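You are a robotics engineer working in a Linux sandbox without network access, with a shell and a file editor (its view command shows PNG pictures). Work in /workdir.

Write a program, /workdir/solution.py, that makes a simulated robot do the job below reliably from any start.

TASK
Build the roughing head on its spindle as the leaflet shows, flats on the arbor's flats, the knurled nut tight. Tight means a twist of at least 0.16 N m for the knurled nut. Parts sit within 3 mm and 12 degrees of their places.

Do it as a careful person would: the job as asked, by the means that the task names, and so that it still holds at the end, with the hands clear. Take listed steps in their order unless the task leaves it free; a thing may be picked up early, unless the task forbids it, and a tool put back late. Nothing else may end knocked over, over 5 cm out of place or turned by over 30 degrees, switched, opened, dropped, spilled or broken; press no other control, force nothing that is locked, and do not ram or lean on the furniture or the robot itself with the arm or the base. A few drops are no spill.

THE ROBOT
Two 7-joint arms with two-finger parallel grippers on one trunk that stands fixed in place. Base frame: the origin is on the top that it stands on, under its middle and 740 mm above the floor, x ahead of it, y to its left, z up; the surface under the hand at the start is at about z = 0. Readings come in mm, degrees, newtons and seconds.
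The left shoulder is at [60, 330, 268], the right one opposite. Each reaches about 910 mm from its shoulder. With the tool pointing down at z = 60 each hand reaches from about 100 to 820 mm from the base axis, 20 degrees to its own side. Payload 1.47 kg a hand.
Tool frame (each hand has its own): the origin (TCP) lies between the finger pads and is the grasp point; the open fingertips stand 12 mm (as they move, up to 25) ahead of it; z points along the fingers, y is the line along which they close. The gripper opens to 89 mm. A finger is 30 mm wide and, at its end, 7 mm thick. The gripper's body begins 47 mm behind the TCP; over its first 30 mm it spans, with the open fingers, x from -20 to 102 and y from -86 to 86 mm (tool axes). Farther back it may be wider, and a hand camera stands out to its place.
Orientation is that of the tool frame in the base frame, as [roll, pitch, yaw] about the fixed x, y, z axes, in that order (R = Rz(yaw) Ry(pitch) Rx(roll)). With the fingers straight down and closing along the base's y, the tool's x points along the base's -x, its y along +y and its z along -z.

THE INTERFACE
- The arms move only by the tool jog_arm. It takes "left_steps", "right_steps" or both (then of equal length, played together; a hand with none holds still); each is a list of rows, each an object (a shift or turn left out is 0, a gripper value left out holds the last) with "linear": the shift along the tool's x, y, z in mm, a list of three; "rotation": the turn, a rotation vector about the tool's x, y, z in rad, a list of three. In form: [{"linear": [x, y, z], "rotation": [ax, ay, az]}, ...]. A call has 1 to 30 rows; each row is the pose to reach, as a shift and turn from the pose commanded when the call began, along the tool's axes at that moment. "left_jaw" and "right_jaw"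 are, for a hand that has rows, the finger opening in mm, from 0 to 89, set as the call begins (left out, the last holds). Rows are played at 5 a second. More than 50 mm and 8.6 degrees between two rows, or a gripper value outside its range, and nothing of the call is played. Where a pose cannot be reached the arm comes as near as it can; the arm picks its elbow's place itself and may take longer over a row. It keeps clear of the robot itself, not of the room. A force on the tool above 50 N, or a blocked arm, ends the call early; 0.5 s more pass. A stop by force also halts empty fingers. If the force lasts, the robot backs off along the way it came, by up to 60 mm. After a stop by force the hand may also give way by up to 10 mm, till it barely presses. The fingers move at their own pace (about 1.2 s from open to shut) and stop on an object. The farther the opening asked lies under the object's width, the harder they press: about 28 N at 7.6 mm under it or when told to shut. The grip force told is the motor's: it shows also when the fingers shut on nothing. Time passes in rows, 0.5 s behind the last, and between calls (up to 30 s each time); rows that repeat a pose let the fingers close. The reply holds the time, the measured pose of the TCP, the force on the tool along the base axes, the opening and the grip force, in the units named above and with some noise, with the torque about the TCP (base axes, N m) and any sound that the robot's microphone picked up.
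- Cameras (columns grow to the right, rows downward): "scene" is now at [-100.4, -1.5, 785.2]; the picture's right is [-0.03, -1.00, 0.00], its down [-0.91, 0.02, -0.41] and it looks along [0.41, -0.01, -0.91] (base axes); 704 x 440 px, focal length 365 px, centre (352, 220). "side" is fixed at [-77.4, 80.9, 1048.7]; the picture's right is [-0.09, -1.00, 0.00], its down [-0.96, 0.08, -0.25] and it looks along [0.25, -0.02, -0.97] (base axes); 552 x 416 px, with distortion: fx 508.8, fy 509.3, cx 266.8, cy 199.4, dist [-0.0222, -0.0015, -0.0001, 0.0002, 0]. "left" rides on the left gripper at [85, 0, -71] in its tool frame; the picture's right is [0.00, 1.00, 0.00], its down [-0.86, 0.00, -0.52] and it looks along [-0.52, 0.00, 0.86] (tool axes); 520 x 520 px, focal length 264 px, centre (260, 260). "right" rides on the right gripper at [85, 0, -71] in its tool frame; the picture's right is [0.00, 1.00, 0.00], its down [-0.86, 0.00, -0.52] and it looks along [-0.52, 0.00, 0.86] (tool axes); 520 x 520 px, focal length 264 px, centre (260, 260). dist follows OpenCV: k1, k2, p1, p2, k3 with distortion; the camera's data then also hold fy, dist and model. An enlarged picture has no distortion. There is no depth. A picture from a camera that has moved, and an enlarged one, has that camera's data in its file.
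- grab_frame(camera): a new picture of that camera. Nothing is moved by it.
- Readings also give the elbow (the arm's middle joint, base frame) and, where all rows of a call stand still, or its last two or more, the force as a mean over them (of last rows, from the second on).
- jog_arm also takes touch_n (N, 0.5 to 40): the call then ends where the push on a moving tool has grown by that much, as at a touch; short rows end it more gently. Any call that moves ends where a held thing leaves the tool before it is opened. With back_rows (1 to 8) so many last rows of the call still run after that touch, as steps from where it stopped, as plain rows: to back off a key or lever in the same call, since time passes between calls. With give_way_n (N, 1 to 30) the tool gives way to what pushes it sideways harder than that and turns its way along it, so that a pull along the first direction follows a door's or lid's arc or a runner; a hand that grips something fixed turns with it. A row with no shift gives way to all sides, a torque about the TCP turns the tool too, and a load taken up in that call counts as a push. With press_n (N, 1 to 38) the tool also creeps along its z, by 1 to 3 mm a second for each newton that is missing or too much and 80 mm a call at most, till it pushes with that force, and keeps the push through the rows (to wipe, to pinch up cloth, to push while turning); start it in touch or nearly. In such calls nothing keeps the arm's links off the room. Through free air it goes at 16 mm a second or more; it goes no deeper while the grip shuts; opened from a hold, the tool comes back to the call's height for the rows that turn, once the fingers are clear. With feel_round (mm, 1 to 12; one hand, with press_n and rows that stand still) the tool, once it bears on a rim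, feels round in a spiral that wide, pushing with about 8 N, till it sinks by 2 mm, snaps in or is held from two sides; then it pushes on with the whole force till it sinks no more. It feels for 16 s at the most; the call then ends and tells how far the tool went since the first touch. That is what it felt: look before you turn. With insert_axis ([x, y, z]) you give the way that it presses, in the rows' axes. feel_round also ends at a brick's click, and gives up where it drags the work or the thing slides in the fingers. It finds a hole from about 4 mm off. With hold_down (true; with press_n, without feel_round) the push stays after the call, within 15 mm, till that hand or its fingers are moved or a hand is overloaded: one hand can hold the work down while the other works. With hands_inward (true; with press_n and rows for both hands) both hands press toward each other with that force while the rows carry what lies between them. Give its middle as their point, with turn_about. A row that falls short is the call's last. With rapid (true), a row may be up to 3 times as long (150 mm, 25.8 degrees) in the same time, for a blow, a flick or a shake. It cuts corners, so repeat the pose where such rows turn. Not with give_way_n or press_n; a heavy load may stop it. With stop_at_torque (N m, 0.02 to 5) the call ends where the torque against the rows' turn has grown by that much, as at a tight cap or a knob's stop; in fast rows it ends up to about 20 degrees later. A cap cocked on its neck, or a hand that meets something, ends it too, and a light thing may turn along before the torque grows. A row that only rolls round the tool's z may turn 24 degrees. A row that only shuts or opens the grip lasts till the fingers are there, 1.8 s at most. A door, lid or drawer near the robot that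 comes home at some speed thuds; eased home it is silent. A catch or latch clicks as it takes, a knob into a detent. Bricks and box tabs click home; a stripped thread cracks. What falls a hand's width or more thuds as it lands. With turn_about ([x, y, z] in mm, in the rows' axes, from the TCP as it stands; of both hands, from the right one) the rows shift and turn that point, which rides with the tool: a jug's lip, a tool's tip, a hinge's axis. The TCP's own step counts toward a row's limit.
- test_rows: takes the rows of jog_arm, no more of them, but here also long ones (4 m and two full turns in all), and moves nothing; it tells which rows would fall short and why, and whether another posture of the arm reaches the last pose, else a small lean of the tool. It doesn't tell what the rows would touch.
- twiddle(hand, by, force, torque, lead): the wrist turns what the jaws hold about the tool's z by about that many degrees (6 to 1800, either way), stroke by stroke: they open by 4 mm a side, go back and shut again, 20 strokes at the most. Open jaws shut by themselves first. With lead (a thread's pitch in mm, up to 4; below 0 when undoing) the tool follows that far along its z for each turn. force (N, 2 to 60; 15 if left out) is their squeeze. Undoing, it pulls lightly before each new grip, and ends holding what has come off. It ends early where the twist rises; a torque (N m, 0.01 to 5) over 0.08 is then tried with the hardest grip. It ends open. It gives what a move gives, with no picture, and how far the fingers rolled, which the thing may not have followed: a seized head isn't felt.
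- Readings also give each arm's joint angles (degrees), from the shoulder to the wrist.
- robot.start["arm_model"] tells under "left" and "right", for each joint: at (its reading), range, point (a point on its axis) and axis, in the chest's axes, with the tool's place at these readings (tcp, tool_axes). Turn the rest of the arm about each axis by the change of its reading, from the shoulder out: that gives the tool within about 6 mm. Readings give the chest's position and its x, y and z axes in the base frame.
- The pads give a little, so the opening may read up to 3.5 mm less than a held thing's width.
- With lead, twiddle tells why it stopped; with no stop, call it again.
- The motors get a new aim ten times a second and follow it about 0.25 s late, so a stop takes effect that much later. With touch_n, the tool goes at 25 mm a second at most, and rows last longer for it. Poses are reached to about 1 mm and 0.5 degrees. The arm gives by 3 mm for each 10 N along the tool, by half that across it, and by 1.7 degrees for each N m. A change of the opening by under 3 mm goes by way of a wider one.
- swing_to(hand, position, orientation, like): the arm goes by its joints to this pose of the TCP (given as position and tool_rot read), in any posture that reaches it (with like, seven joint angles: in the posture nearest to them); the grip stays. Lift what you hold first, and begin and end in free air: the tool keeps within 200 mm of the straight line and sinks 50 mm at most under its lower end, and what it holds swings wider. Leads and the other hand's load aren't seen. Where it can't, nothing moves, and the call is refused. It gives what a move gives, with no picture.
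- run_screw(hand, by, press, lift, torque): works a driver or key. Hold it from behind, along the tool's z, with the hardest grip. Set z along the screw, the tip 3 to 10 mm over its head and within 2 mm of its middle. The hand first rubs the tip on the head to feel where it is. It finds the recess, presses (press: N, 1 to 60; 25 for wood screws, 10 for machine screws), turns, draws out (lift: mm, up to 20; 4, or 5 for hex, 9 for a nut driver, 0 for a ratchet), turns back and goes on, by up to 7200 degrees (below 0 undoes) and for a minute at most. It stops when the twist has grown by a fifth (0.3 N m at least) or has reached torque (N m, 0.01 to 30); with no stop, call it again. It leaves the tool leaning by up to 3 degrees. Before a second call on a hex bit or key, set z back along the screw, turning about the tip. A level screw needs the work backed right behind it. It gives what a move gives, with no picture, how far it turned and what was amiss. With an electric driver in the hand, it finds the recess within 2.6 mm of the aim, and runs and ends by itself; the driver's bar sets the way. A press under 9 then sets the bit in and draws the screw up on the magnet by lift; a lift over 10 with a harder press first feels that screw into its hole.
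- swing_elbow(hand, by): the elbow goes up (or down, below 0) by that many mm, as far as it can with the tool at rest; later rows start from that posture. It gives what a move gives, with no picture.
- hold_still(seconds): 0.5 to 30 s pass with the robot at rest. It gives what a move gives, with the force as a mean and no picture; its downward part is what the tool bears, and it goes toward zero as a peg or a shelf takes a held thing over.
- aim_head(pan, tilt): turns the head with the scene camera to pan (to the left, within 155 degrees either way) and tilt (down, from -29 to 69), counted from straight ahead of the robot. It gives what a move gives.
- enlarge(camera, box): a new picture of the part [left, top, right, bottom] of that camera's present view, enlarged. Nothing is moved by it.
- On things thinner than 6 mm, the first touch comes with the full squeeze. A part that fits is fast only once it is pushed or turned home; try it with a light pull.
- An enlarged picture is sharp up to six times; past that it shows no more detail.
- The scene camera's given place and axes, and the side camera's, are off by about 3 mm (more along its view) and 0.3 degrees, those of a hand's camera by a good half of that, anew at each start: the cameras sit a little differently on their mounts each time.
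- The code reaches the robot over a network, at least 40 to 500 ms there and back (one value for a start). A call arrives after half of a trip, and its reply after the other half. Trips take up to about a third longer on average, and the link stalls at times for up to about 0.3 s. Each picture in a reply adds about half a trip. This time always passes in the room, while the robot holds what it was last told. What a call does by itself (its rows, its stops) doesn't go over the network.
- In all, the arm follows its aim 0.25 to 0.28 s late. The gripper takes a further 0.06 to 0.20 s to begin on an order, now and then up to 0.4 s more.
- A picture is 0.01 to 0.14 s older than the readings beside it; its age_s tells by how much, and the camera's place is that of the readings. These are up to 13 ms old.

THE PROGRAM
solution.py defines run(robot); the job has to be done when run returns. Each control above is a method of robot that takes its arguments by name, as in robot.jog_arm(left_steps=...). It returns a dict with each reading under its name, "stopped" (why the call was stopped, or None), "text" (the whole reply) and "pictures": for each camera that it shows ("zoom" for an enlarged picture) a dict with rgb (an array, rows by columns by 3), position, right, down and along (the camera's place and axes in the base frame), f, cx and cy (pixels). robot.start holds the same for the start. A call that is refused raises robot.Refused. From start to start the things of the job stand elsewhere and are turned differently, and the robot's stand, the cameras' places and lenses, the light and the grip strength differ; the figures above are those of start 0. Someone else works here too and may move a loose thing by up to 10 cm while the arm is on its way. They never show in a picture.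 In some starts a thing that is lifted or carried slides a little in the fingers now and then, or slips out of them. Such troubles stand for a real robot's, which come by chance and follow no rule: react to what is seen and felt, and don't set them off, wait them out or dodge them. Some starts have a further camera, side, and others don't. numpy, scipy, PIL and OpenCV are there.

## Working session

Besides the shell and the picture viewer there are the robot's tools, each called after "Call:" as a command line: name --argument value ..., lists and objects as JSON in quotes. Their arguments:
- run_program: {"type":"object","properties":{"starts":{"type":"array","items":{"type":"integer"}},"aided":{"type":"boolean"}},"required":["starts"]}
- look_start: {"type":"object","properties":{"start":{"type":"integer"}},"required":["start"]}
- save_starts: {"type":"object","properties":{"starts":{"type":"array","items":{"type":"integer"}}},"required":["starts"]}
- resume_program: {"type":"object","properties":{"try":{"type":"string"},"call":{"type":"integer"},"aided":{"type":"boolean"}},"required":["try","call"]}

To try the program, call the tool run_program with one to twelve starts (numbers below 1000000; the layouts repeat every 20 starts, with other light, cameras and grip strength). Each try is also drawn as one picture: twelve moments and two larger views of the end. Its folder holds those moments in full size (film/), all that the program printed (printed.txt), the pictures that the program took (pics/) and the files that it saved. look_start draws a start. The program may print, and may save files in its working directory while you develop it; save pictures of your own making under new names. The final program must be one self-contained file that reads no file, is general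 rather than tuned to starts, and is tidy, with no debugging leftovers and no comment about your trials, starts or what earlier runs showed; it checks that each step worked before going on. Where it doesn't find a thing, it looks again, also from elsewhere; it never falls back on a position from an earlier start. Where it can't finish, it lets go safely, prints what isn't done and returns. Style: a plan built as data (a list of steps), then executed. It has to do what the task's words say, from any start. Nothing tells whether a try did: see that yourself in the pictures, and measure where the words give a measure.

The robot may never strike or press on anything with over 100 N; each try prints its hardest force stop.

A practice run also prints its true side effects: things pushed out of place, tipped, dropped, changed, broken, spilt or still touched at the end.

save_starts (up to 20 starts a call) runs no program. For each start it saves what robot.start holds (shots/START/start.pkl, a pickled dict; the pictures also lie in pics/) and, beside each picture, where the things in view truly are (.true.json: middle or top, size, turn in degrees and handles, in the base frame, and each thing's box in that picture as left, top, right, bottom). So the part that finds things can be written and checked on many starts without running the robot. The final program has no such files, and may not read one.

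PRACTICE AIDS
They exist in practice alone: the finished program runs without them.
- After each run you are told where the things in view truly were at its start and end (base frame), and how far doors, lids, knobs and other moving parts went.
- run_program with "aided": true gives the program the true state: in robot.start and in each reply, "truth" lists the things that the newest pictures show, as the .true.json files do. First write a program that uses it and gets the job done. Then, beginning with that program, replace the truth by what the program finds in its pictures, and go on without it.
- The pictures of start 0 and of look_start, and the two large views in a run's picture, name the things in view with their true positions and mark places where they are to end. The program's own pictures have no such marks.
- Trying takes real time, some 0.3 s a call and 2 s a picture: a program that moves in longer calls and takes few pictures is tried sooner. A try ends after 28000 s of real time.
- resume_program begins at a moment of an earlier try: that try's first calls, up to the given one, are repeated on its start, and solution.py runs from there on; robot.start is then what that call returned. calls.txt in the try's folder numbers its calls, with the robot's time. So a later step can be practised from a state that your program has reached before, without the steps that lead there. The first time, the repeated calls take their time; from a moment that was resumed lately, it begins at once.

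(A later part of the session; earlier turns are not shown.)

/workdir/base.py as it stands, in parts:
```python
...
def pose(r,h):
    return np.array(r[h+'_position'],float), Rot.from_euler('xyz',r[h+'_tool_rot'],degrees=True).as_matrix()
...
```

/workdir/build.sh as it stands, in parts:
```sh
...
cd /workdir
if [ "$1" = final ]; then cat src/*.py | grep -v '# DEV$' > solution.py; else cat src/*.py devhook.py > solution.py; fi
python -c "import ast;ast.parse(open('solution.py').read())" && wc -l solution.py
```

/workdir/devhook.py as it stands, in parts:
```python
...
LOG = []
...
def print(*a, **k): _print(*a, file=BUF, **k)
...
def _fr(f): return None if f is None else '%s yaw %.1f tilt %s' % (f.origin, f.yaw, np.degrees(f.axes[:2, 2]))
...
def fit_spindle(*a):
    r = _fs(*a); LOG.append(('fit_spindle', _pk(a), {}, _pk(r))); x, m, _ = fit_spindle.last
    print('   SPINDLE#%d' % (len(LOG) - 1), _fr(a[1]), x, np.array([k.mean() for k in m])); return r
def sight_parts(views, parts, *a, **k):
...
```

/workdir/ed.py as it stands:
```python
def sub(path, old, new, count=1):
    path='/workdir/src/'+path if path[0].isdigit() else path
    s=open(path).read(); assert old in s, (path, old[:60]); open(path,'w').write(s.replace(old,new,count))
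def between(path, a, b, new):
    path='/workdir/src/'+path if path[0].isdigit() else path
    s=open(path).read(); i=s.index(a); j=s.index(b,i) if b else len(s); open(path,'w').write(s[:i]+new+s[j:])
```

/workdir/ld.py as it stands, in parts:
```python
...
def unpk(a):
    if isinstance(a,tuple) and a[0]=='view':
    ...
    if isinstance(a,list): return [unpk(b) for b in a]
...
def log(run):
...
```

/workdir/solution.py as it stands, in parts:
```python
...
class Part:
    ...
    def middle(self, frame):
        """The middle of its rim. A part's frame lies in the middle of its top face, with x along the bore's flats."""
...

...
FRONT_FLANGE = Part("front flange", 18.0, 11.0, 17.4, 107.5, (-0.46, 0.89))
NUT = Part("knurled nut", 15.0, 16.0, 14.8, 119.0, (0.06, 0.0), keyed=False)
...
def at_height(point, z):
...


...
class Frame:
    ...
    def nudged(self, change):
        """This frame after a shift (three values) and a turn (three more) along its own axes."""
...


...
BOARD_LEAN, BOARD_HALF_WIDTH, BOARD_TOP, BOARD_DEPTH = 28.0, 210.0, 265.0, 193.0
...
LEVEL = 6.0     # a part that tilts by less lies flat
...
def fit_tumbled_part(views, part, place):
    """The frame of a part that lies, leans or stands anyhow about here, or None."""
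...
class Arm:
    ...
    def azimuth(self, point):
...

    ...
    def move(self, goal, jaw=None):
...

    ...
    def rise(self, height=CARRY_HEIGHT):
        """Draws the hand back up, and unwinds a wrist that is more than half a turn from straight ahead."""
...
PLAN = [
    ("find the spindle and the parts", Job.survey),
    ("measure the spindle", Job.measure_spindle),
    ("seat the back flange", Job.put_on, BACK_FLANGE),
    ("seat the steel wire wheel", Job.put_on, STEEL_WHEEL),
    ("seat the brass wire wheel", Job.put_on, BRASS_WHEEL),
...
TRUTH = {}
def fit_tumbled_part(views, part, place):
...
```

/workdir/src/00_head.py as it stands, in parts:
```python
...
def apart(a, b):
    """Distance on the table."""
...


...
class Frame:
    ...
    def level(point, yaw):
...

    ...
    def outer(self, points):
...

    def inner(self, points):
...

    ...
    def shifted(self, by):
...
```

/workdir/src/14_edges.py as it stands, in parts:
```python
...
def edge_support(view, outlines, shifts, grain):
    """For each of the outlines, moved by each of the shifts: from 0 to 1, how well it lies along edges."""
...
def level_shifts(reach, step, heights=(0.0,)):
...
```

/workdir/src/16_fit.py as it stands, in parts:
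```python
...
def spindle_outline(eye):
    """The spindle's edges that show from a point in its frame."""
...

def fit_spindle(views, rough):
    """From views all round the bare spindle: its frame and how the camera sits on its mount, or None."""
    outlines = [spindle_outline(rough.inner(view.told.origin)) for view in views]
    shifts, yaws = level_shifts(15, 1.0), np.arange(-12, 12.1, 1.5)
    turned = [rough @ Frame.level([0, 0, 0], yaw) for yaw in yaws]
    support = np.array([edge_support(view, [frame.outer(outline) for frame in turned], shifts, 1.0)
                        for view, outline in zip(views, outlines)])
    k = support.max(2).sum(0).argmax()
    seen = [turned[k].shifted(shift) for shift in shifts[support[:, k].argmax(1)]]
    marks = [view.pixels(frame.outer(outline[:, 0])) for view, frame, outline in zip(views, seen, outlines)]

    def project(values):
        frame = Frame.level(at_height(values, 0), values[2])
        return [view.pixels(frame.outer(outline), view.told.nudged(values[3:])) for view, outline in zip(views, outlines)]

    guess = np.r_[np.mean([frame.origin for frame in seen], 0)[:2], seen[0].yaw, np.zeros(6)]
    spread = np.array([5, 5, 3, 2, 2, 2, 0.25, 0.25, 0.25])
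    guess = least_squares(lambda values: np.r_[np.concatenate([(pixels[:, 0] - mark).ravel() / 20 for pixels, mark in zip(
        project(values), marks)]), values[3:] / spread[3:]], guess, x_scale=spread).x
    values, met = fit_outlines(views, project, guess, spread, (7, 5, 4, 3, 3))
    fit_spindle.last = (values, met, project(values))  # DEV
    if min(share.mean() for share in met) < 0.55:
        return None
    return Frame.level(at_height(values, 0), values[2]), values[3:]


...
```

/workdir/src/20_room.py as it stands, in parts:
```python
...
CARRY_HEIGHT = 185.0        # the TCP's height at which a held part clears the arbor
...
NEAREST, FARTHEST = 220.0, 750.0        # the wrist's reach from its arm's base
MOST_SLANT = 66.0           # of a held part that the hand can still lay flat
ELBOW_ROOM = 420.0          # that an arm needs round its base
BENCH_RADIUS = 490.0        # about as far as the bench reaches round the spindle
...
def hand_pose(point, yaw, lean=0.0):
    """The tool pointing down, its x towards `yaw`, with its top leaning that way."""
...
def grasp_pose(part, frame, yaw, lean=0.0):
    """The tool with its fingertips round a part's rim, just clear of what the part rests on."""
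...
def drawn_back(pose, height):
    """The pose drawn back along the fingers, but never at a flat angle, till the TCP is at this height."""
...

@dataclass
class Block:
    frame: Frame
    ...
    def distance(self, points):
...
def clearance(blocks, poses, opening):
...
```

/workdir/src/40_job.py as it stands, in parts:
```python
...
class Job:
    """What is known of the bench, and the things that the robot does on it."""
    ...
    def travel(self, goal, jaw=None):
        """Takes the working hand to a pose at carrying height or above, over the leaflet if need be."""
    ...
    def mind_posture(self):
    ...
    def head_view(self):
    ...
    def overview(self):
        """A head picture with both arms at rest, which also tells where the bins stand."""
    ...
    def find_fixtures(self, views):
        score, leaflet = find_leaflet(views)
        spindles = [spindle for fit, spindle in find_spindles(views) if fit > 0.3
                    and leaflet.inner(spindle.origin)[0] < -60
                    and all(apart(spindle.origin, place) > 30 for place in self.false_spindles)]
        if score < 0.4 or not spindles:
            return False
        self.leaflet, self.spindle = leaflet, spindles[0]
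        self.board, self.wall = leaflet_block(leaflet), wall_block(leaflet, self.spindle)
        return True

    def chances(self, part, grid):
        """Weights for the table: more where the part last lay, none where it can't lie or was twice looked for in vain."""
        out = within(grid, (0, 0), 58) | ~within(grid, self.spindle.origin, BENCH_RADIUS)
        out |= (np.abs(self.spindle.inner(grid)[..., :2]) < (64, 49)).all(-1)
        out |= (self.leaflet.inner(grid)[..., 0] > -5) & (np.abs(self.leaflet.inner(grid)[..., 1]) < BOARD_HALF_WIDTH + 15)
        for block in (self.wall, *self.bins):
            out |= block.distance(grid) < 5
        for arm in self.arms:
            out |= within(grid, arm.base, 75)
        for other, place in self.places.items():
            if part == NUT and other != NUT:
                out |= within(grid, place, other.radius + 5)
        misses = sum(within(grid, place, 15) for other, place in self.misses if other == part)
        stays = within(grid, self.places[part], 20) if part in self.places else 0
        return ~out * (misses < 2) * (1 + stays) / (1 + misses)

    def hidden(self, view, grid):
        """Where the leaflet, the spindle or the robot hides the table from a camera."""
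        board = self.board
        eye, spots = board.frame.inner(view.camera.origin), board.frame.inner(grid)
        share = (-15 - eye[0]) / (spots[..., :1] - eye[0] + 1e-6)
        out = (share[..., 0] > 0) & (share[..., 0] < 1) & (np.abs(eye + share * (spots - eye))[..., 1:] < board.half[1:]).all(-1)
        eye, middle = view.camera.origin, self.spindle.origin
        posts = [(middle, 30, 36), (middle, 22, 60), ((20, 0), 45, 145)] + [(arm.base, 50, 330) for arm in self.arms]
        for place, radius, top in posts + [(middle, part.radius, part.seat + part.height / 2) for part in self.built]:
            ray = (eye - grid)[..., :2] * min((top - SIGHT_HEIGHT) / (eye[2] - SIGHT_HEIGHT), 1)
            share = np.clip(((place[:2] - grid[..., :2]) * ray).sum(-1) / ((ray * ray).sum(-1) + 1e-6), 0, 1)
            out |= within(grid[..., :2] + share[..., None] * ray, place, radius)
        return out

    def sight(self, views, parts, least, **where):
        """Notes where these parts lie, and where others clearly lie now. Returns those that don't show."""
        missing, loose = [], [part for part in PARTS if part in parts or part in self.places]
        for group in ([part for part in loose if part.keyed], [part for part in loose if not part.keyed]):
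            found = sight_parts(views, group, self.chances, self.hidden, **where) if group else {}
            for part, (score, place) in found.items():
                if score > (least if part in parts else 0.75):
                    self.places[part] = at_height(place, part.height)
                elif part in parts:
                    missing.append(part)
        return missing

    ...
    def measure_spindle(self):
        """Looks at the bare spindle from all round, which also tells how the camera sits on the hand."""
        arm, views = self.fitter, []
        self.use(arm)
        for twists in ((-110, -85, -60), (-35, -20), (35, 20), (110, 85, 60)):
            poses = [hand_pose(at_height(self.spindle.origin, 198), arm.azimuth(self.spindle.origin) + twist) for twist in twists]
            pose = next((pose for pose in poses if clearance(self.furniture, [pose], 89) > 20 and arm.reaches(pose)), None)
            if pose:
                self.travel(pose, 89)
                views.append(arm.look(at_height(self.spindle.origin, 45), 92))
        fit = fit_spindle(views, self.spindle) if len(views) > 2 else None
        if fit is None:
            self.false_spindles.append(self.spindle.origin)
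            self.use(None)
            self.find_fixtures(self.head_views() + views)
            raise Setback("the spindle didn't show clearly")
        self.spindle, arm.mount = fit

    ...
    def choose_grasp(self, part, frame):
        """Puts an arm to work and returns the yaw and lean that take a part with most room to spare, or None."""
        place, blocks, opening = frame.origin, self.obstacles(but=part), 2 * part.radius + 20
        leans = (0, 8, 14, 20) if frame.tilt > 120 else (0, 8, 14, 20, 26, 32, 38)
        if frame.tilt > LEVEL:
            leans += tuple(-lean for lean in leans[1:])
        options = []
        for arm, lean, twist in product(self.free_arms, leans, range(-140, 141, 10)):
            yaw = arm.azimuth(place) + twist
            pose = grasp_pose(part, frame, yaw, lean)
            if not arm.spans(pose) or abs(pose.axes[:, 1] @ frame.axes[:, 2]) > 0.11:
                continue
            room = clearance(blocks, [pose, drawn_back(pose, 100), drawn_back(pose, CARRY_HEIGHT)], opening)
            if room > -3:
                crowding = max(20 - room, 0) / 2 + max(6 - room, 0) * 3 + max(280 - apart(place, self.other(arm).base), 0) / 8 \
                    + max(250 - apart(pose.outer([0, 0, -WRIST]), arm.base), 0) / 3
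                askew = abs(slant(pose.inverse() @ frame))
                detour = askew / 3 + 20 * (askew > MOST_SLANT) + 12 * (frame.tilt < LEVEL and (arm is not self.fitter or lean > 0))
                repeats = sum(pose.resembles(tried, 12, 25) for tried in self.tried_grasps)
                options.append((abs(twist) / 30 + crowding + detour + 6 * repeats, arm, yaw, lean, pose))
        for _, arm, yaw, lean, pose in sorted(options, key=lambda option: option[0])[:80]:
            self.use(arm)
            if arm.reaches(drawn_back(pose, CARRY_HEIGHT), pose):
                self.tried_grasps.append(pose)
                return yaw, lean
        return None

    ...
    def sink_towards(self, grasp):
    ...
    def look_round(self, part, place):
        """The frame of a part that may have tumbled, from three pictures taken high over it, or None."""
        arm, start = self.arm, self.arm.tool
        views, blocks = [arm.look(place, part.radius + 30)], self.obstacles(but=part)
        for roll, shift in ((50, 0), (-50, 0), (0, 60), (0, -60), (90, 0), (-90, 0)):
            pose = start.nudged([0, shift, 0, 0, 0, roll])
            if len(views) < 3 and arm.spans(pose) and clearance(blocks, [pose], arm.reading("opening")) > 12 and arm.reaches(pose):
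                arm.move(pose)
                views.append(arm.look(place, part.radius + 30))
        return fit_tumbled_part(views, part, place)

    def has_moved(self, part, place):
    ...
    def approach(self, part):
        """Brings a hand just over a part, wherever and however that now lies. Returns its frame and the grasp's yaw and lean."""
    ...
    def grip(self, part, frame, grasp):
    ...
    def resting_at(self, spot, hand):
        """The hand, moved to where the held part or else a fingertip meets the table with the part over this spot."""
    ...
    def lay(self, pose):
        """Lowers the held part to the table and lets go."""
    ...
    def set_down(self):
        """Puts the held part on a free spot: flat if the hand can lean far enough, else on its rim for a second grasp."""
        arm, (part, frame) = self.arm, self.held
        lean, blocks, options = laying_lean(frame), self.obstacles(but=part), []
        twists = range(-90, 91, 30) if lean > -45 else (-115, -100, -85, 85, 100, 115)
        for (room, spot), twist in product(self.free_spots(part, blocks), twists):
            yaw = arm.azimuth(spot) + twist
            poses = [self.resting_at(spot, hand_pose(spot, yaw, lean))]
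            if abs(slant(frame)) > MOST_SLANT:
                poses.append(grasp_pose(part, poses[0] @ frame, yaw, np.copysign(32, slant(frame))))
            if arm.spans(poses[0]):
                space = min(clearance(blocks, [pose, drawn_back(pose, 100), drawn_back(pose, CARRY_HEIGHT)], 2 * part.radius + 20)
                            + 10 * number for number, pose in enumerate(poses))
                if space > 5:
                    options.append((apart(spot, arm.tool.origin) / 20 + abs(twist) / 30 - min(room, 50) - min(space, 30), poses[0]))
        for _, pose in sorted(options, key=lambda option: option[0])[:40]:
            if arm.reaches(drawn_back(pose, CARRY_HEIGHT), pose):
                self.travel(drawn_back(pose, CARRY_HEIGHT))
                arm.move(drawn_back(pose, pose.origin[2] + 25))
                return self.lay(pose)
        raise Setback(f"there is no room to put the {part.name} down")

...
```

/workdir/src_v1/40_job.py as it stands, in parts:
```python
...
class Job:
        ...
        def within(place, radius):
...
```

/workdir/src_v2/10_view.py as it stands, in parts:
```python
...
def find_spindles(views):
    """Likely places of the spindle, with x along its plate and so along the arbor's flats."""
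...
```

View /workdir/v/sp.png

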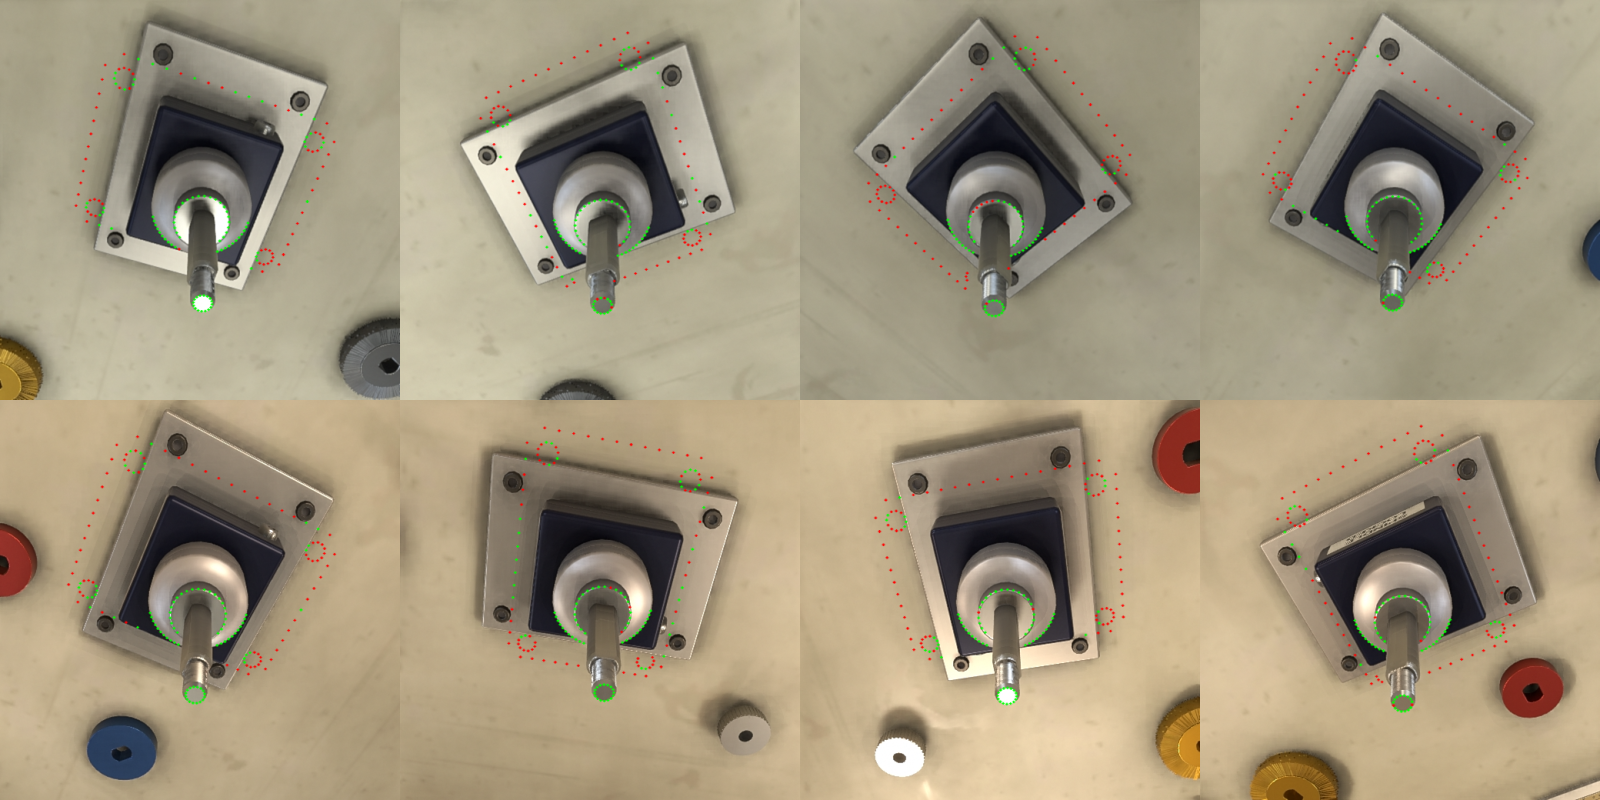

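```bash
cd /workdir && python - <<'E'
from ed import sub
sub('src/16_fit.py','''    outlines = [spindle_outline(rough.inner(view.told.origin)) for view in views]
    shifts, yaws = level_shifts(15, 1.0), np.arange(-12, 12.1, 1.5)
    turned = [rough @ Frame.level([0, 0, 0], yaw) for yaw in yaws]
    support = np.array([edge_support(view, [frame.outer(outline) for frame in turned], shifts, 1.0)
                        for view, outline in zip(views, outlines)])
    k = support.max(2).sum(0).argmax()
    seen = [turned[k].shifted(shift) for shift in shifts[support[:, k].argmax(1)]]
''','''    shifts, turned = level_shifts(15, 1.0), [Frame.level(place, yaw) for yaw in np.arange(0, 180, 2.0)]
    support = np.array([edge_support(view, [frame.outer(spindle_outline(frame.inner(view.told.origin))) for frame in turned],
                                     shifts, 1.0) for view in views])
    k = support.max(2).sum(0).argmax()
    seen = [turned[k].shifted(shift) for shift in shifts[support[:, k].argmax(1)]]
    outlines = [spindle_outline(turned[k].inner(view.told.origin)) for view in views]
''')
sub('src/16_fit.py','def fit_spindle(views, rough):','def fit_spindle(views, place):')
sub('src/16_fit.py','for share in met) < 0.55','for share in met) < 0.65')
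sub('src/40_job.py','fit_spindle(views, self.spindle) if','fit_spindle(views, self.spindle.origin) if')
sub('src/40_job.py','''        spindles = [spindle for fit, spindle in find_spindles(views) if fit > 0.3
                    and leaflet.inner(spindle.origin)[0] < -60
                    and all(apart(spindle.origin, place) > 30 for place in self.false_spindles)]
''','''        spindles = [spindle for fit, spindle in find_spindles(views) if fit > 0.3 and leaflet.inner(spindle.origin)[0] < -60]
''')
sub('src/40_job.py','''        self.leaflet, self.spindle = leaflet, spindles[0]
''','''        self.leaflet = leaflet
        self.spindle = min(spindles, key=lambda spindle: sum(apart(spindle.origin, place) < 30 for place in self.false_spindles))
''')
sub('devhook.py',"% (len(LOG) - 1), _fr(a[1]), x,","% (len(LOG) - 1), a[1], x,")
E
cat > t17.py <<'E'
from ld import *
for d in sorted(glob.glob('runs/030_*'))[4:]:
    L=pickle.load(open(d+'/log.pkl','rb')); e=[e for e in L if e[0]=='fit_spindle'][0]
    a=unpk(e[1]); t=time.process_time(); r=fit_spindle(a[0],a[1].origin); v,met,P=fit_spindle.last
    print(d[-3:],'rough',a[1].yaw,v[:3],np.array([m.mean() for m in met]),'%.1fs'%(time.process_time()-t))
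E
python t17.py; n=$(grep -n "grip knurled" runs/030_start227/trace.txt | head -1 | cut -d: -f1); tail -n +$n runs/030_start227/trace.txt | grep -v "FIT#" | sed 's/ T-\?[0-9.]* / /; s/\(x[lr]-\?[0-9]*\/[0-9]* \)\{4,\}/xxxx /; s/JOINTS \[[^]]*\]//; s/ steel.*//; s/stops so far.*//' | cut -c1-150 | head -22;  tail -n +$n runs/030_start227/trace.txt | grep "SIGHT\|limit" | sed 's/   SIGHT//; s/ knurl//' | cut -c1-70 | head -60 | tr '\n' ' '
```

```text
227 rough 89.99999999999999 [ 289.55 -100.34   89.97] [0.97 0.89 0.9  0.9 ] 6.4s
228 rough 89.99999999999999 [289.85 -99.56  90.17] [0.96 0.97 0.98 0.88] 6.1s
229 rough 89.99999999999999 [239.92 -99.96  89.78] [0.91 0.96 0.97 0.94] 5.9s
230 rough 140.0 [346.85 148.24  45.2 ] [0.96 0.97 0.98 0.96] 6.1s
231 rough 89.99999999999999 [289.76 -99.16  90.09] [0.95 0.94 0.98 0.96] 5.1s
232 rough 0.0 [ 289.21 -100.33   90.01] [0.98 0.95 0.97 0.91] 4.2s
233 rough 89.99999999999999 [ 339.96 -150.54   90.15] [0.96 0.96 0.98 0.97] 4.7s
234 rough 50.00000000000001 [275.18  77.23  45.06] [0.95 0.86 0.88 0.94] 4.5s
> grip knurled nut  
  249.4 r n7 touch=7 [399.4 -264.7 27.3] tw-29 e[-1.4 -0.5 -0.8] J-48/4/57 F[0 0 -1] o49.7
  250.3 r n1 [401.7 -264.6 28.8] tw-30 e[0.9 -0.4 0.7] J-49/4/58 F[0 0 0] o49.7
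  251.1 r n1 [400.6 -263.8 28.6] tw-30 e[-0.2 0.4 0.5] J-48/4/58 F[0 0 0] o49.7
  252.9 r n3 jaw=18 [400.8 -263.9 28.7] tw-30 e[0.2 -0.1 0.1] J-48/4/58 F[0 0 1] o29.1
  255.0 r n4 [403.3 -264.6 187.4] tw-29 e[2.4 -1. 2.4] J-37/-29/44 F[0 0 0] o17.6 STOP 4: the held thing left the tool
Setback: the part slipped out of the fingers
  257.2 r n3 jaw=89 [403.3 -264.5 187.3] tw-29 e[0. 0.1 -0.1] J-37/-29/44 F[0 0 0] o88.7
   SIGHT#33 knurl 0.52 [ 431. -226.]
  262.3 r n12 [273.8 -641.2 477. ] tw1 e[-4.3 -0.1 -3. ] J-60/-12/4 F[0 0 -1] o88.7
xl-130/38 xl-119/38 > search 
   SIGHT#34 knurl 0.19 [ 420. -238.]
  271.1 l n7 jaw=89 [415.5 453.6 359.7] tw1 e[-1.7 -6.6 -0.3] J-58/-34/28  F[0 0 0] o89.0
  271.9 l n1 jaw=89 [418.2 462.6 359.8] tw-0 e[1. 2.4 -0.2] J-59/-33/28 F[1 0 0] o89.0
  274.7 l n8 jaw=89 [404.3 174.9 362.8] tw-1 e[-0.2 5.3 2.8] J-35/-42/39 F[0 0 0] o89.0
  277.2 l n7 jaw=89 [221. -15.8 358.2] tw-0 e[0.3 -1.6 -1.8] J-10/-53/45 F[-1 0 0] o89.0
  283.0 l n21 [279.9 639. 482.4] tw1 e[1.8 -2.5 2.4] J-56/-11/1 F[0 1 0] o89.0
  285.2 r n7 jaw=89 [421.6 -462.5 363.4] tw0 e[4.4 -2.7 3.4] J-45/-29/19 F[0 0 0] o88.7
  286.0 r n1 jaw=89 [417.7 -459.1 359.5] tw-0 e[0.5 0.7 -0.5] J-44/-30/18 F[0 1 0] o88.7
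  288.6 r n8 jaw=89 [402.3 -170.5 360.6] tw0 e[-2.2 -1.3 0.6] J-21/-37/33 F[0 0 0] o88.7
  291.1 r n7 jaw=89 [217.7 14.1 361. ] tw-0 e[-3. -0.5 1. ] J0/-46/42 F[0 0 0] o88.7
   SIGHT#35 knurl 0.84 [ 432. -226.]
#33 0.52 [ 431. -226.] #34 0.19 [ 420. -238.] #35 0.84 [ 432. -226.] #36 0.24 [ 438. -240.] #37 0.70 [ 438. -240.] #38 0.16 [ 422. -242.] #39 0.65 [ 440. -206.] #40 0.18 [ 420. -238.] #41 0.55 [130. 140.] #42 0.19 [28. 58.] #44 0.20 [170.  14.] #46 0.22 [ 420. -238.] #47 0.51 [ 422. -240.] #48 0.11 [ 420. -238.] #49 0.59 [ 298. -572.] #50 0.36 [ 272. -432.] #52 0.33 [ 272. -432.] #54 0.12 [ 438. -240.] #55 0.48 [82.  4.] #56 0.04 [78. 72.] #58 0.04 [80. 72.] #62 0.11 [ 438. -240.] #63 0.48 [  80. -106.] #64 0.14 [ 26. -52.] #66 0.16 [ 26. -52.] #68 0.11 [ 438. -240.] #69 0.50 [ 26. 116.] #70 0.26 [-98.  72.] #72 0.23 [-100.   74.] #74 0.12 [ 438. -240.] #75 0.52 [ 104. -164.] #76 0.13 [ 240. -120.] #78 0.16 [ 240. -118.] #80 0.11 [ 260. -166.] #81 0.51 [136. 126.] #82 0.15 [194.   2.] #84 0.15 [194.   0.] #86 0.15 [ 82. 258.] #87 0.45 [ 420. -216.] #88 0.12 [ 84. 258.] #89 0.49 [ 132. -198.] #90 0.18 [ 120. -284.] #92 0.16 [ 128. -296.] #94 0.11 [ 84. 258.] #95 0.44 [ 434. -564.] #96 0.26 [ 374. -438.] #98 0.25 [ 374. -438.] #100 0.10 [ 438. -240.] #101 0.49 [ -60. -412.] #102 0.29 [-160. -294.] #104 0.25 [-160. -278.] #108 0.10 [ 438. -240.] #109 0.46 [388. 308.] #110 0.22 [256. 238.] #112 0.23 [260. 242.] #114 0.13 [ 438. -240.] #115 0.48 [ 154. -122.] #116 0.21 [  46. -192.] #118 0.17 [  42. -194.] #120 0.10 [ 80. 256.] 
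```

View /workdir/runs/030_start227/film.png

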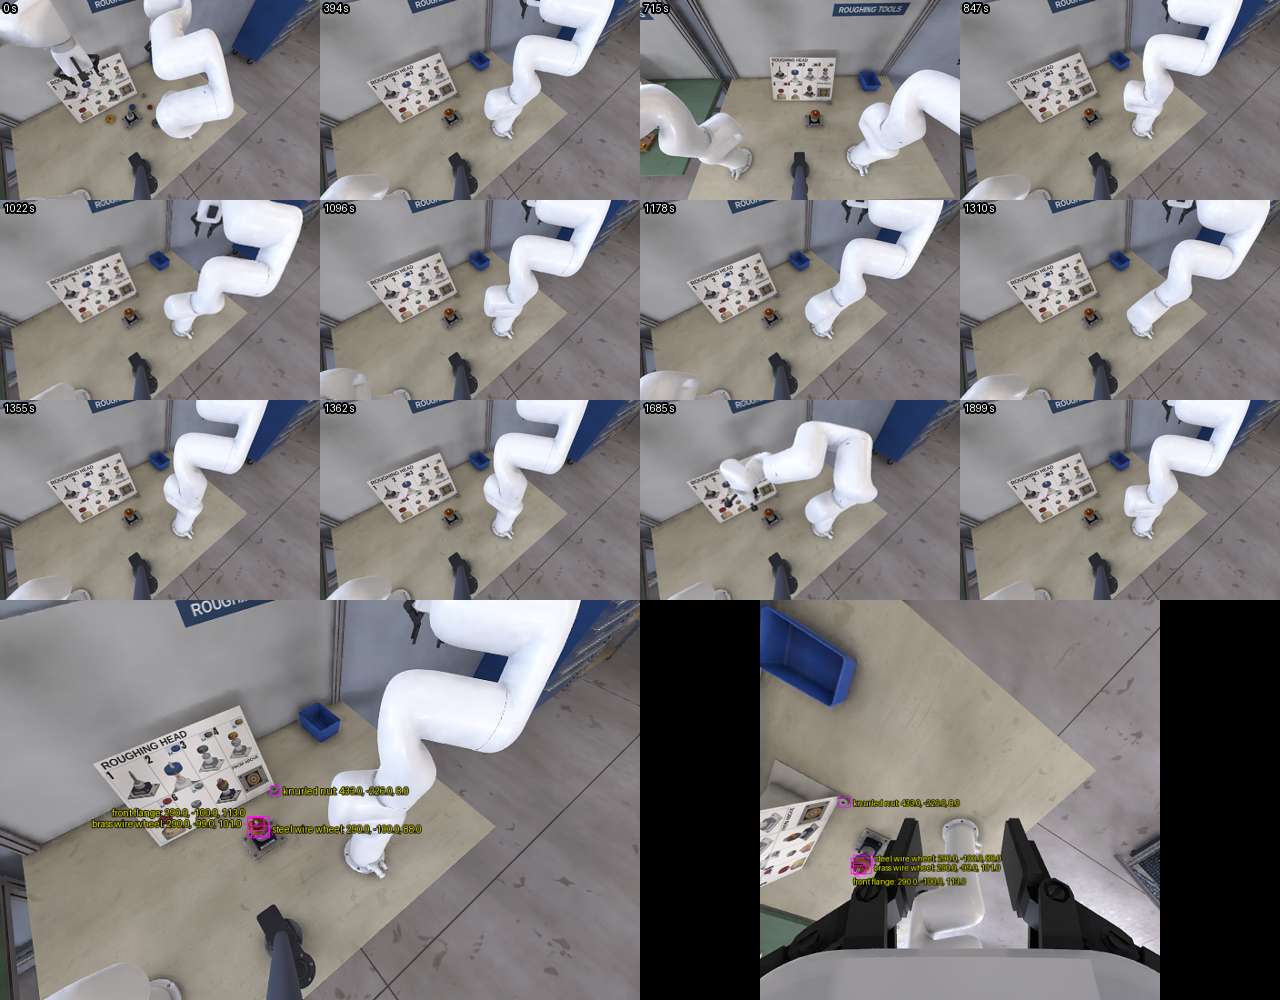

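```bash
cd /workdir && python - <<'E'
from ed import sub, between
sub('src/40_job.py','''        leans = (0, 8, 14, 20) if frame.tilt > 120 else (0, 8, 14, 20, 26, 32, 38)
        if frame.tilt > LEVEL:
            leans += tuple(-lean for lean in leans[1:])
        options = []
''','''        firm = [block for block in blocks if block is not self.board]
        leans = [lean for lean in LEANS if abs(lean) <= 20 or frame.tilt < 120]
        options = []
''')
sub('src/40_job.py','''            room = clearance(blocks, [pose, drawn_back(pose, 100), drawn_back(pose, CARRY_HEIGHT)], opening)
            if room > -3:
''','''            room = clearance(blocks, way_down(pose), opening)
            if room > -3 or room > -12 and clearance(firm, way_down(pose), opening) > 0:
''')
sub('src/40_job.py','(arm is not self.fitter or lean > 0)','(arm is not self.fitter or lean != 0)')
sub('src/40_job.py','''                space = min(clearance(blocks, [pose, drawn_back(pose, 100), drawn_back(pose, CARRY_HEIGHT)], 2 * part.radius + 20)
                            + 10 * number for number, pose in enumerate(poses))
''','''                space = min(clearance(blocks, way_down(pose), 2 * part.radius + 20) + 10 * k for k, pose in enumerate(poses))
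''')
sub('src/20_room.py','''@dataclass
class Block:''','''def way_down(pose):
    return [drawn_back(pose, CARRY_HEIGHT), drawn_back(pose, 100), pose]


@dataclass
class Block:''')
sub('src/20_room.py','''MOST_SLANT =''','''LEANS = (0, 8, 14, 20, 26, 32, 38, -8, -14, -20, -26, -32, -38)      # of the tool in a grasp
MOST_SLANT =''')
src=open('src/40_job.py').read()
a=src.index('    def chances(self'); b=src.index('    def hidden(self')
src=src[:a]+'''    def vacant(self, points):
        """Where on the bench a loose part can lie."""
        out = within(points, (0, 0), 58) | ~within(points, self.spindle.origin, BENCH_RADIUS)
        out |= (np.abs(self.spindle.inner(points)[..., :2]) < (64, 49)).all(-1)
        out |= (self.leaflet.inner(points)[..., 0] > 0) & (np.abs(self.leaflet.inner(points)[..., 1]) < BOARD_HALF_WIDTH + 5)
        for block in (self.wall, *self.bins):
            out |= block.distance(points) < 5
        for arm in self.arms:
            out |= within(points, arm.base, 75)
        return ~out

    def chances(self, part, grid):
        """Weights for the table: more where the part last lay, none where it can't lie or was twice looked for in vain."""
        free = self.vacant(grid)
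        for other, place in self.places.items():
            if part == NUT and other != NUT:
                free &= ~within(grid, place, other.radius + 5)
        misses = sum(within(grid, place, 15) for other, place in self.misses if other == part)
        stays = within(grid, self.places[part], 20) if part in self.places else 0
        return free * (misses < 2) * (1 + stays) / (1 + misses)

'''+src[b:]
open('src/40_job.py','w').write(src)
sub('src/40_job.py','''        return fit_tumbled_part(views, part, place)
''','''        frame = fit_tumbled_part(views, part, place)
        return frame if frame and self.vacant(part.middle(frame)) else None
''')
sub('src/40_job.py','''                if score > (least if part in parts else 0.75):''','''                if score > max(least if part in parts else 0.75, 0 if part.keyed else 0.5):''')
E
cat > exp_foot.py <<'E'

def _foot(self, part, across, gap):
    self.mind_posture()
    frame, (yaw, lean) = self.approach(part); arm = self.arm; print('DROP found at %.0f s' % arm.reply['time'], frame.origin.round(), arm.name, lean)
    self.grip(part, frame, grasp_pose(part, frame, yaw, lean)); arm.rise()
    if across is None: return self.set_down()
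    if lean != -32 or arm is not self.fitter:
        self.set_down(); frame, _ = self.approach(part); arm = self.arm; arm.rise()
        g = grasp_pose(part, frame, arm.azimuth(frame.origin), -32); self.travel(drawn_back(g, 185)); self.sink_towards(g); self.grip(part, frame, g); arm.rise()
    self.head_view(); t = TRUTH['leaflet']; L = Frame.level(at_height(t['centre'], 0), t['yaw'] + 90).nudged([-96.5, 0, 0, 0, 0, 0])
    print('DROP leaflet error', L.inner(self.leaflet.origin).round(), round(self.leaflet.yaw - L.yaw))
    spot = L.outer([-gap, across, 0]); pose = self.resting_at(spot, hand_pose(spot, L.yaw, -32))
    self.travel(drawn_back(pose, 185)); arm.move(drawn_back(pose, pose.origin[2] + 25)); self.lay(pose); self.places.pop(part)
    self.overview(); t = TRUTH[part.name]; print('DROP', part.name[:5], L.inner(t['centre']).round(), t['tilt'])
PLAN[2:] = [('foot', _foot, NUT, a, 14) for a in (-195, -90, 120, None)] + [('foot', _foot, FRONT_FLANGE, a, 19) for a in (30, None)] + [('w', Job.withdraw)]
ATTEMPTS = 4
E
./build.sh && cat exp_foot.py >> solution.py
```

```text
1541 solution.py
```

Call:
run_program --starts '[227,229,226,236]' --aided true

```text
start 227: the program ran to its end; ended at 226 s after 107 calls; force stops 0; side effects: none; picture: runs/031_start227/film.png
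truly, at the start (base frame, mm): back flange middle [368.0, -148.0, 6.0], turned -80.0 degrees; steel wire wheel middle [175.0, -212.0, 7.0], turned -146.0 degrees; brass wire wheel middle [377.0, 12.0, 7.0], turned 29.0 degrees; front flange middle [296.0, -245.0, 6.0], turned 79.0 degrees; knurled nut middle [402.0, -264.0, 8.0], turned 151.0 degrees; leaflet middle [551.0, -32.0, 133.0], turned -92.0 degrees; parts bin middle [600.0, -550.0, 35.0], turned -87.0 degrees
truly, at the end (base frame, mm): back flange middle [368.0, -148.0, 6.0], turned -80.0 degrees; steel wire wheel middle [175.0, -212.0, 7.0], turned -146.0 degrees; brass wire wheel middle [377.0, 12.0, 7.0], turned 29.0 degrees; front flange middle [296.0, -245.0, 6.0], turned 79.0 degrees; knurled nut middle [344.0, -332.0, 8.0], turned 127.0 degrees
DROP found at 59 s [ 401. -265.   16.] right 0
Setback: the right hand didn't get to its place: the arm fell short
DROP found at 106 s [ 339. -332.   16.] right 0
Setback: the right hand didn't get to its place: the arm fell short
DROP found at 150 s [ 341. -331.   16.] right 0
Setback: the right hand didn't get to its place: the arm fell short
DROP found at 204 s [ 342. -332.   16.] right 0
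Setback: the part slipped out of the fingers
Not done: foot; foot; foot; foot; foot; foot; w cpu 62

start 229: the program ran to its end; ended at 299 s after 137 calls; force stops 0; side effects: none; picture: runs/031_start229/film.png
truly, at the start (base frame, mm): back flange middle [246.0, 129.0, 6.0], turned -106.0 degrees; steel wire wheel middle [318.0, -13.0, 7.0], turned 31.0 degrees; brass wire wheel middle [136.0, 2.0, 7.0], turned -6.0 degrees; front flange middle [95.0, -173.0, 6.0], turned 160.0 degrees; knurled nut middle [287.0, -449.0, 8.0], turned 35.0 degrees; leaflet middle [536.0, 38.0, 133.0], turned -87.0 degrees; parts bin middle [550.0, -550.0, 35.0], turned -87.0 degrees
truly, at the end (base frame, mm): back flange middle [246.0, 129.0, 6.0], turned -106.0 degrees; steel wire wheel middle [318.0, -13.0, 7.0], turned 31.0 degrees; brass wire wheel middle [136.0, 2.0, 7.0], turned -6.0 degrees; front flange middle [95.0, -173.0, 6.0], turned 160.0 degrees; knurled nut middle [136.0, -689.0, 14.0], turned -106.0 degrees
DROP found at 65 s [ 287. -448.   16.] right 0
Setback: the right hand didn't get to its place: the arm fell short
DROP found at 113 s [ 338. -360.   16.] right 0
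Setback: the right hand didn't get to its place: the arm fell short
DROP found at 160 s [ 341. -360.   16.] right 0
Setback: the part slipped out of the fingers
Setback: the knurled nut is nowhere to be seen
Not done: foot; foot; foot; foot; foot; foot; w cpu 84

start 226: the program ran to its end; ended at 740 s after 366 calls; force stops 0; side effects: none; picture: runs/031_start226/film.png
truly, at the start (base frame, mm): back flange middle [374.0, 162.0, 6.0], turned -33.0 degrees; steel wire wheel middle [289.0, 21.0, 7.0], turned -82.0 degrees; brass wire wheel middle [172.0, 251.0, 7.0], turned 56.0 degrees; front flange middle [264.0, 310.0, 6.0], turned -142.0 degrees; knurled nut middle [376.0, -15.0, 8.0], turned 1.0 degrees; leaflet middle [556.0, 184.0, 133.0], turned -88.0 degrees
truly, at the end (base frame, mm): back flange middle [374.0, 162.0, 6.0], turned -33.0 degrees; steel wire wheel middle [289.0, 21.0, 7.0], turned -82.0 degrees; brass wire wheel middle [172.0, 251.0, 7.0], turned 56.0 degrees; front flange middle [191.0, 89.0, 6.0], turned -116.0 degrees; knurled nut middle [338.0, 362.0, 8.0], turned -166.0 degrees
DROP found at 60 s [376. -14.  16.] left 0
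DROP leaflet error [ 0. -1.  0.] 1
Setback: the part slipped out of the fingers
DROP found at 134 s [353. -19.  16.] left 0
DROP leaflet error [ 0. -1.  0.] 1
DROP knurl [ -15. -192.    8.] 0
DROP found at 265 s [452. -11.  16.] right -38
DROP leaflet error [-1. -1.  0.] 1
DROP knurl [-14. -90.   8.] 0
DROP found at 402 s [450.  91.  16.] left -38
DROP leaflet error [-2. -1.  0.] 1
DROP knurl [-17. 119.   8.] 0
DROP found at 529 s [440. 300.  16.] left -32
DROP found at 568 s [263. 311.  11.] left 14
Setback: the left hand didn't get to its place: the arm fell short
DROP found at 618 s [190.  89.  11.] left 0
Setback: the part slipped out of the fingers
DROP found at 647 s [193.  89.  11.] left 0
Setback: the left hand didn't get to its place: the arm fell short
DROP found at 698 s [192.  92.  11.] left 0
Setback: the left hand didn't get to its place: the arm fell short
Not done: foot; foot; w cpu 177

start 236: the program ran to its end; ended at 267 s after 129 calls; force stops 0; side effects: none; picture: runs/031_start236/film.png
truly, at the start (base frame, mm): back flange middle [179.0, -107.0, 6.0], turned 50.0 degrees; steel wire wheel middle [408.0, -423.0, 7.0], turned 59.0 degrees; brass wire wheel middle [193.0, -254.0, 7.0], turned 177.0 degrees; front flange middle [514.0, -240.0, 6.0], turned -142.0 degrees; knurled nut middle [367.0, -282.0, 8.0], turned -104.0 degrees; leaflet middle [567.0, -3.0, 133.0], turned -41.0 degrees
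truly, at the end (base frame, mm): back flange middle [179.0, -107.0, 6.0], turned 50.0 degrees; steel wire wheel middle [408.0, -423.0, 7.0], turned 59.0 degrees; brass wire wheel middle [193.0, -254.0, 7.0], turned 177.0 degrees; front flange middle [514.0, -240.0, 6.0], turned -142.0 degrees; knurled nut middle [371.0, -301.0, 8.0], turned 73.0 degrees
Setback: the spindle didn't show clearly
DROP found at 98 s [ 366. -282.   16.] right 0
Setback: the right hand didn't get to its place: the arm fell short
DROP found at 135 s [ 369. -298.   16.] right 0
Setback: the right hand didn't get to its place: the arm fell short
DROP found at 177 s [ 371. -300.   16.] right 0
Setback: the right hand didn't get to its place: the arm fell short
DROP found at 224 s [ 370. -298.   16.] right 0
Setback: the right hand didn't get to its place: the arm fell short
Not done: foot; foot; foot; foot; foot; foot; w cpu 70
```

```bash
cd /workdir && ls && wc -l src/* && grep SPINDLE runs/031_start236/trace.txt | head; cat build.sh
```

```text
base.py
bias.py
brief.sh
build.sh
dev.py
devhook.py
ed.py
exp_drop.py
exp_foot.py
exp_gap.py
exp_pocket.py
exp_tight.py
exp_toss.py
fit0.py
kin.py
ld.py
pics
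runs
sheet.py
shots
showT.py
solution.py
src
src_v1
src_v2
start0
t.py
t10.py
t11.py
t12.py
t13.py
t14.py
t15.py
t16.py
t17.py
t2.py
t3.py
t4.py
t5.py
t6.py
t7.py
t8.py
t9.py
v
  125 src/00_head.py
  102 src/10_view.py
   63 src/12_parts.py
   80 src/14_edges.py
  183 src/16_fit.py
  118 src/20_room.py
  180 src/30_arm.py
  555 src/40_job.py
   31 src/50_run.py
 1437 total
   SPINDLE#2 [ 344. -148.    0.] [ 345.91 -148.22  134.95    1.04    2.27    1.43    0.22    0.09   -0.01] [0.52 0.97 0.97 0.99]
   SPINDLE#3 [ 344. -148.    0.] [ 345.76 -148.15  134.92    1.18    2.23    1.41    0.24    0.05    0.01] [0.98 0.97 0.96 0.98]
#!/bin/bash
cd /workdir
if [ "$1" = final ]; then cat src/*.py | grep -v '# DEV$' > solution.py; else cat src/*.py devhook.py > solution.py; fi
python -c "import ast;ast.parse(open('solution.py').read())" && wc -l solution.py
```

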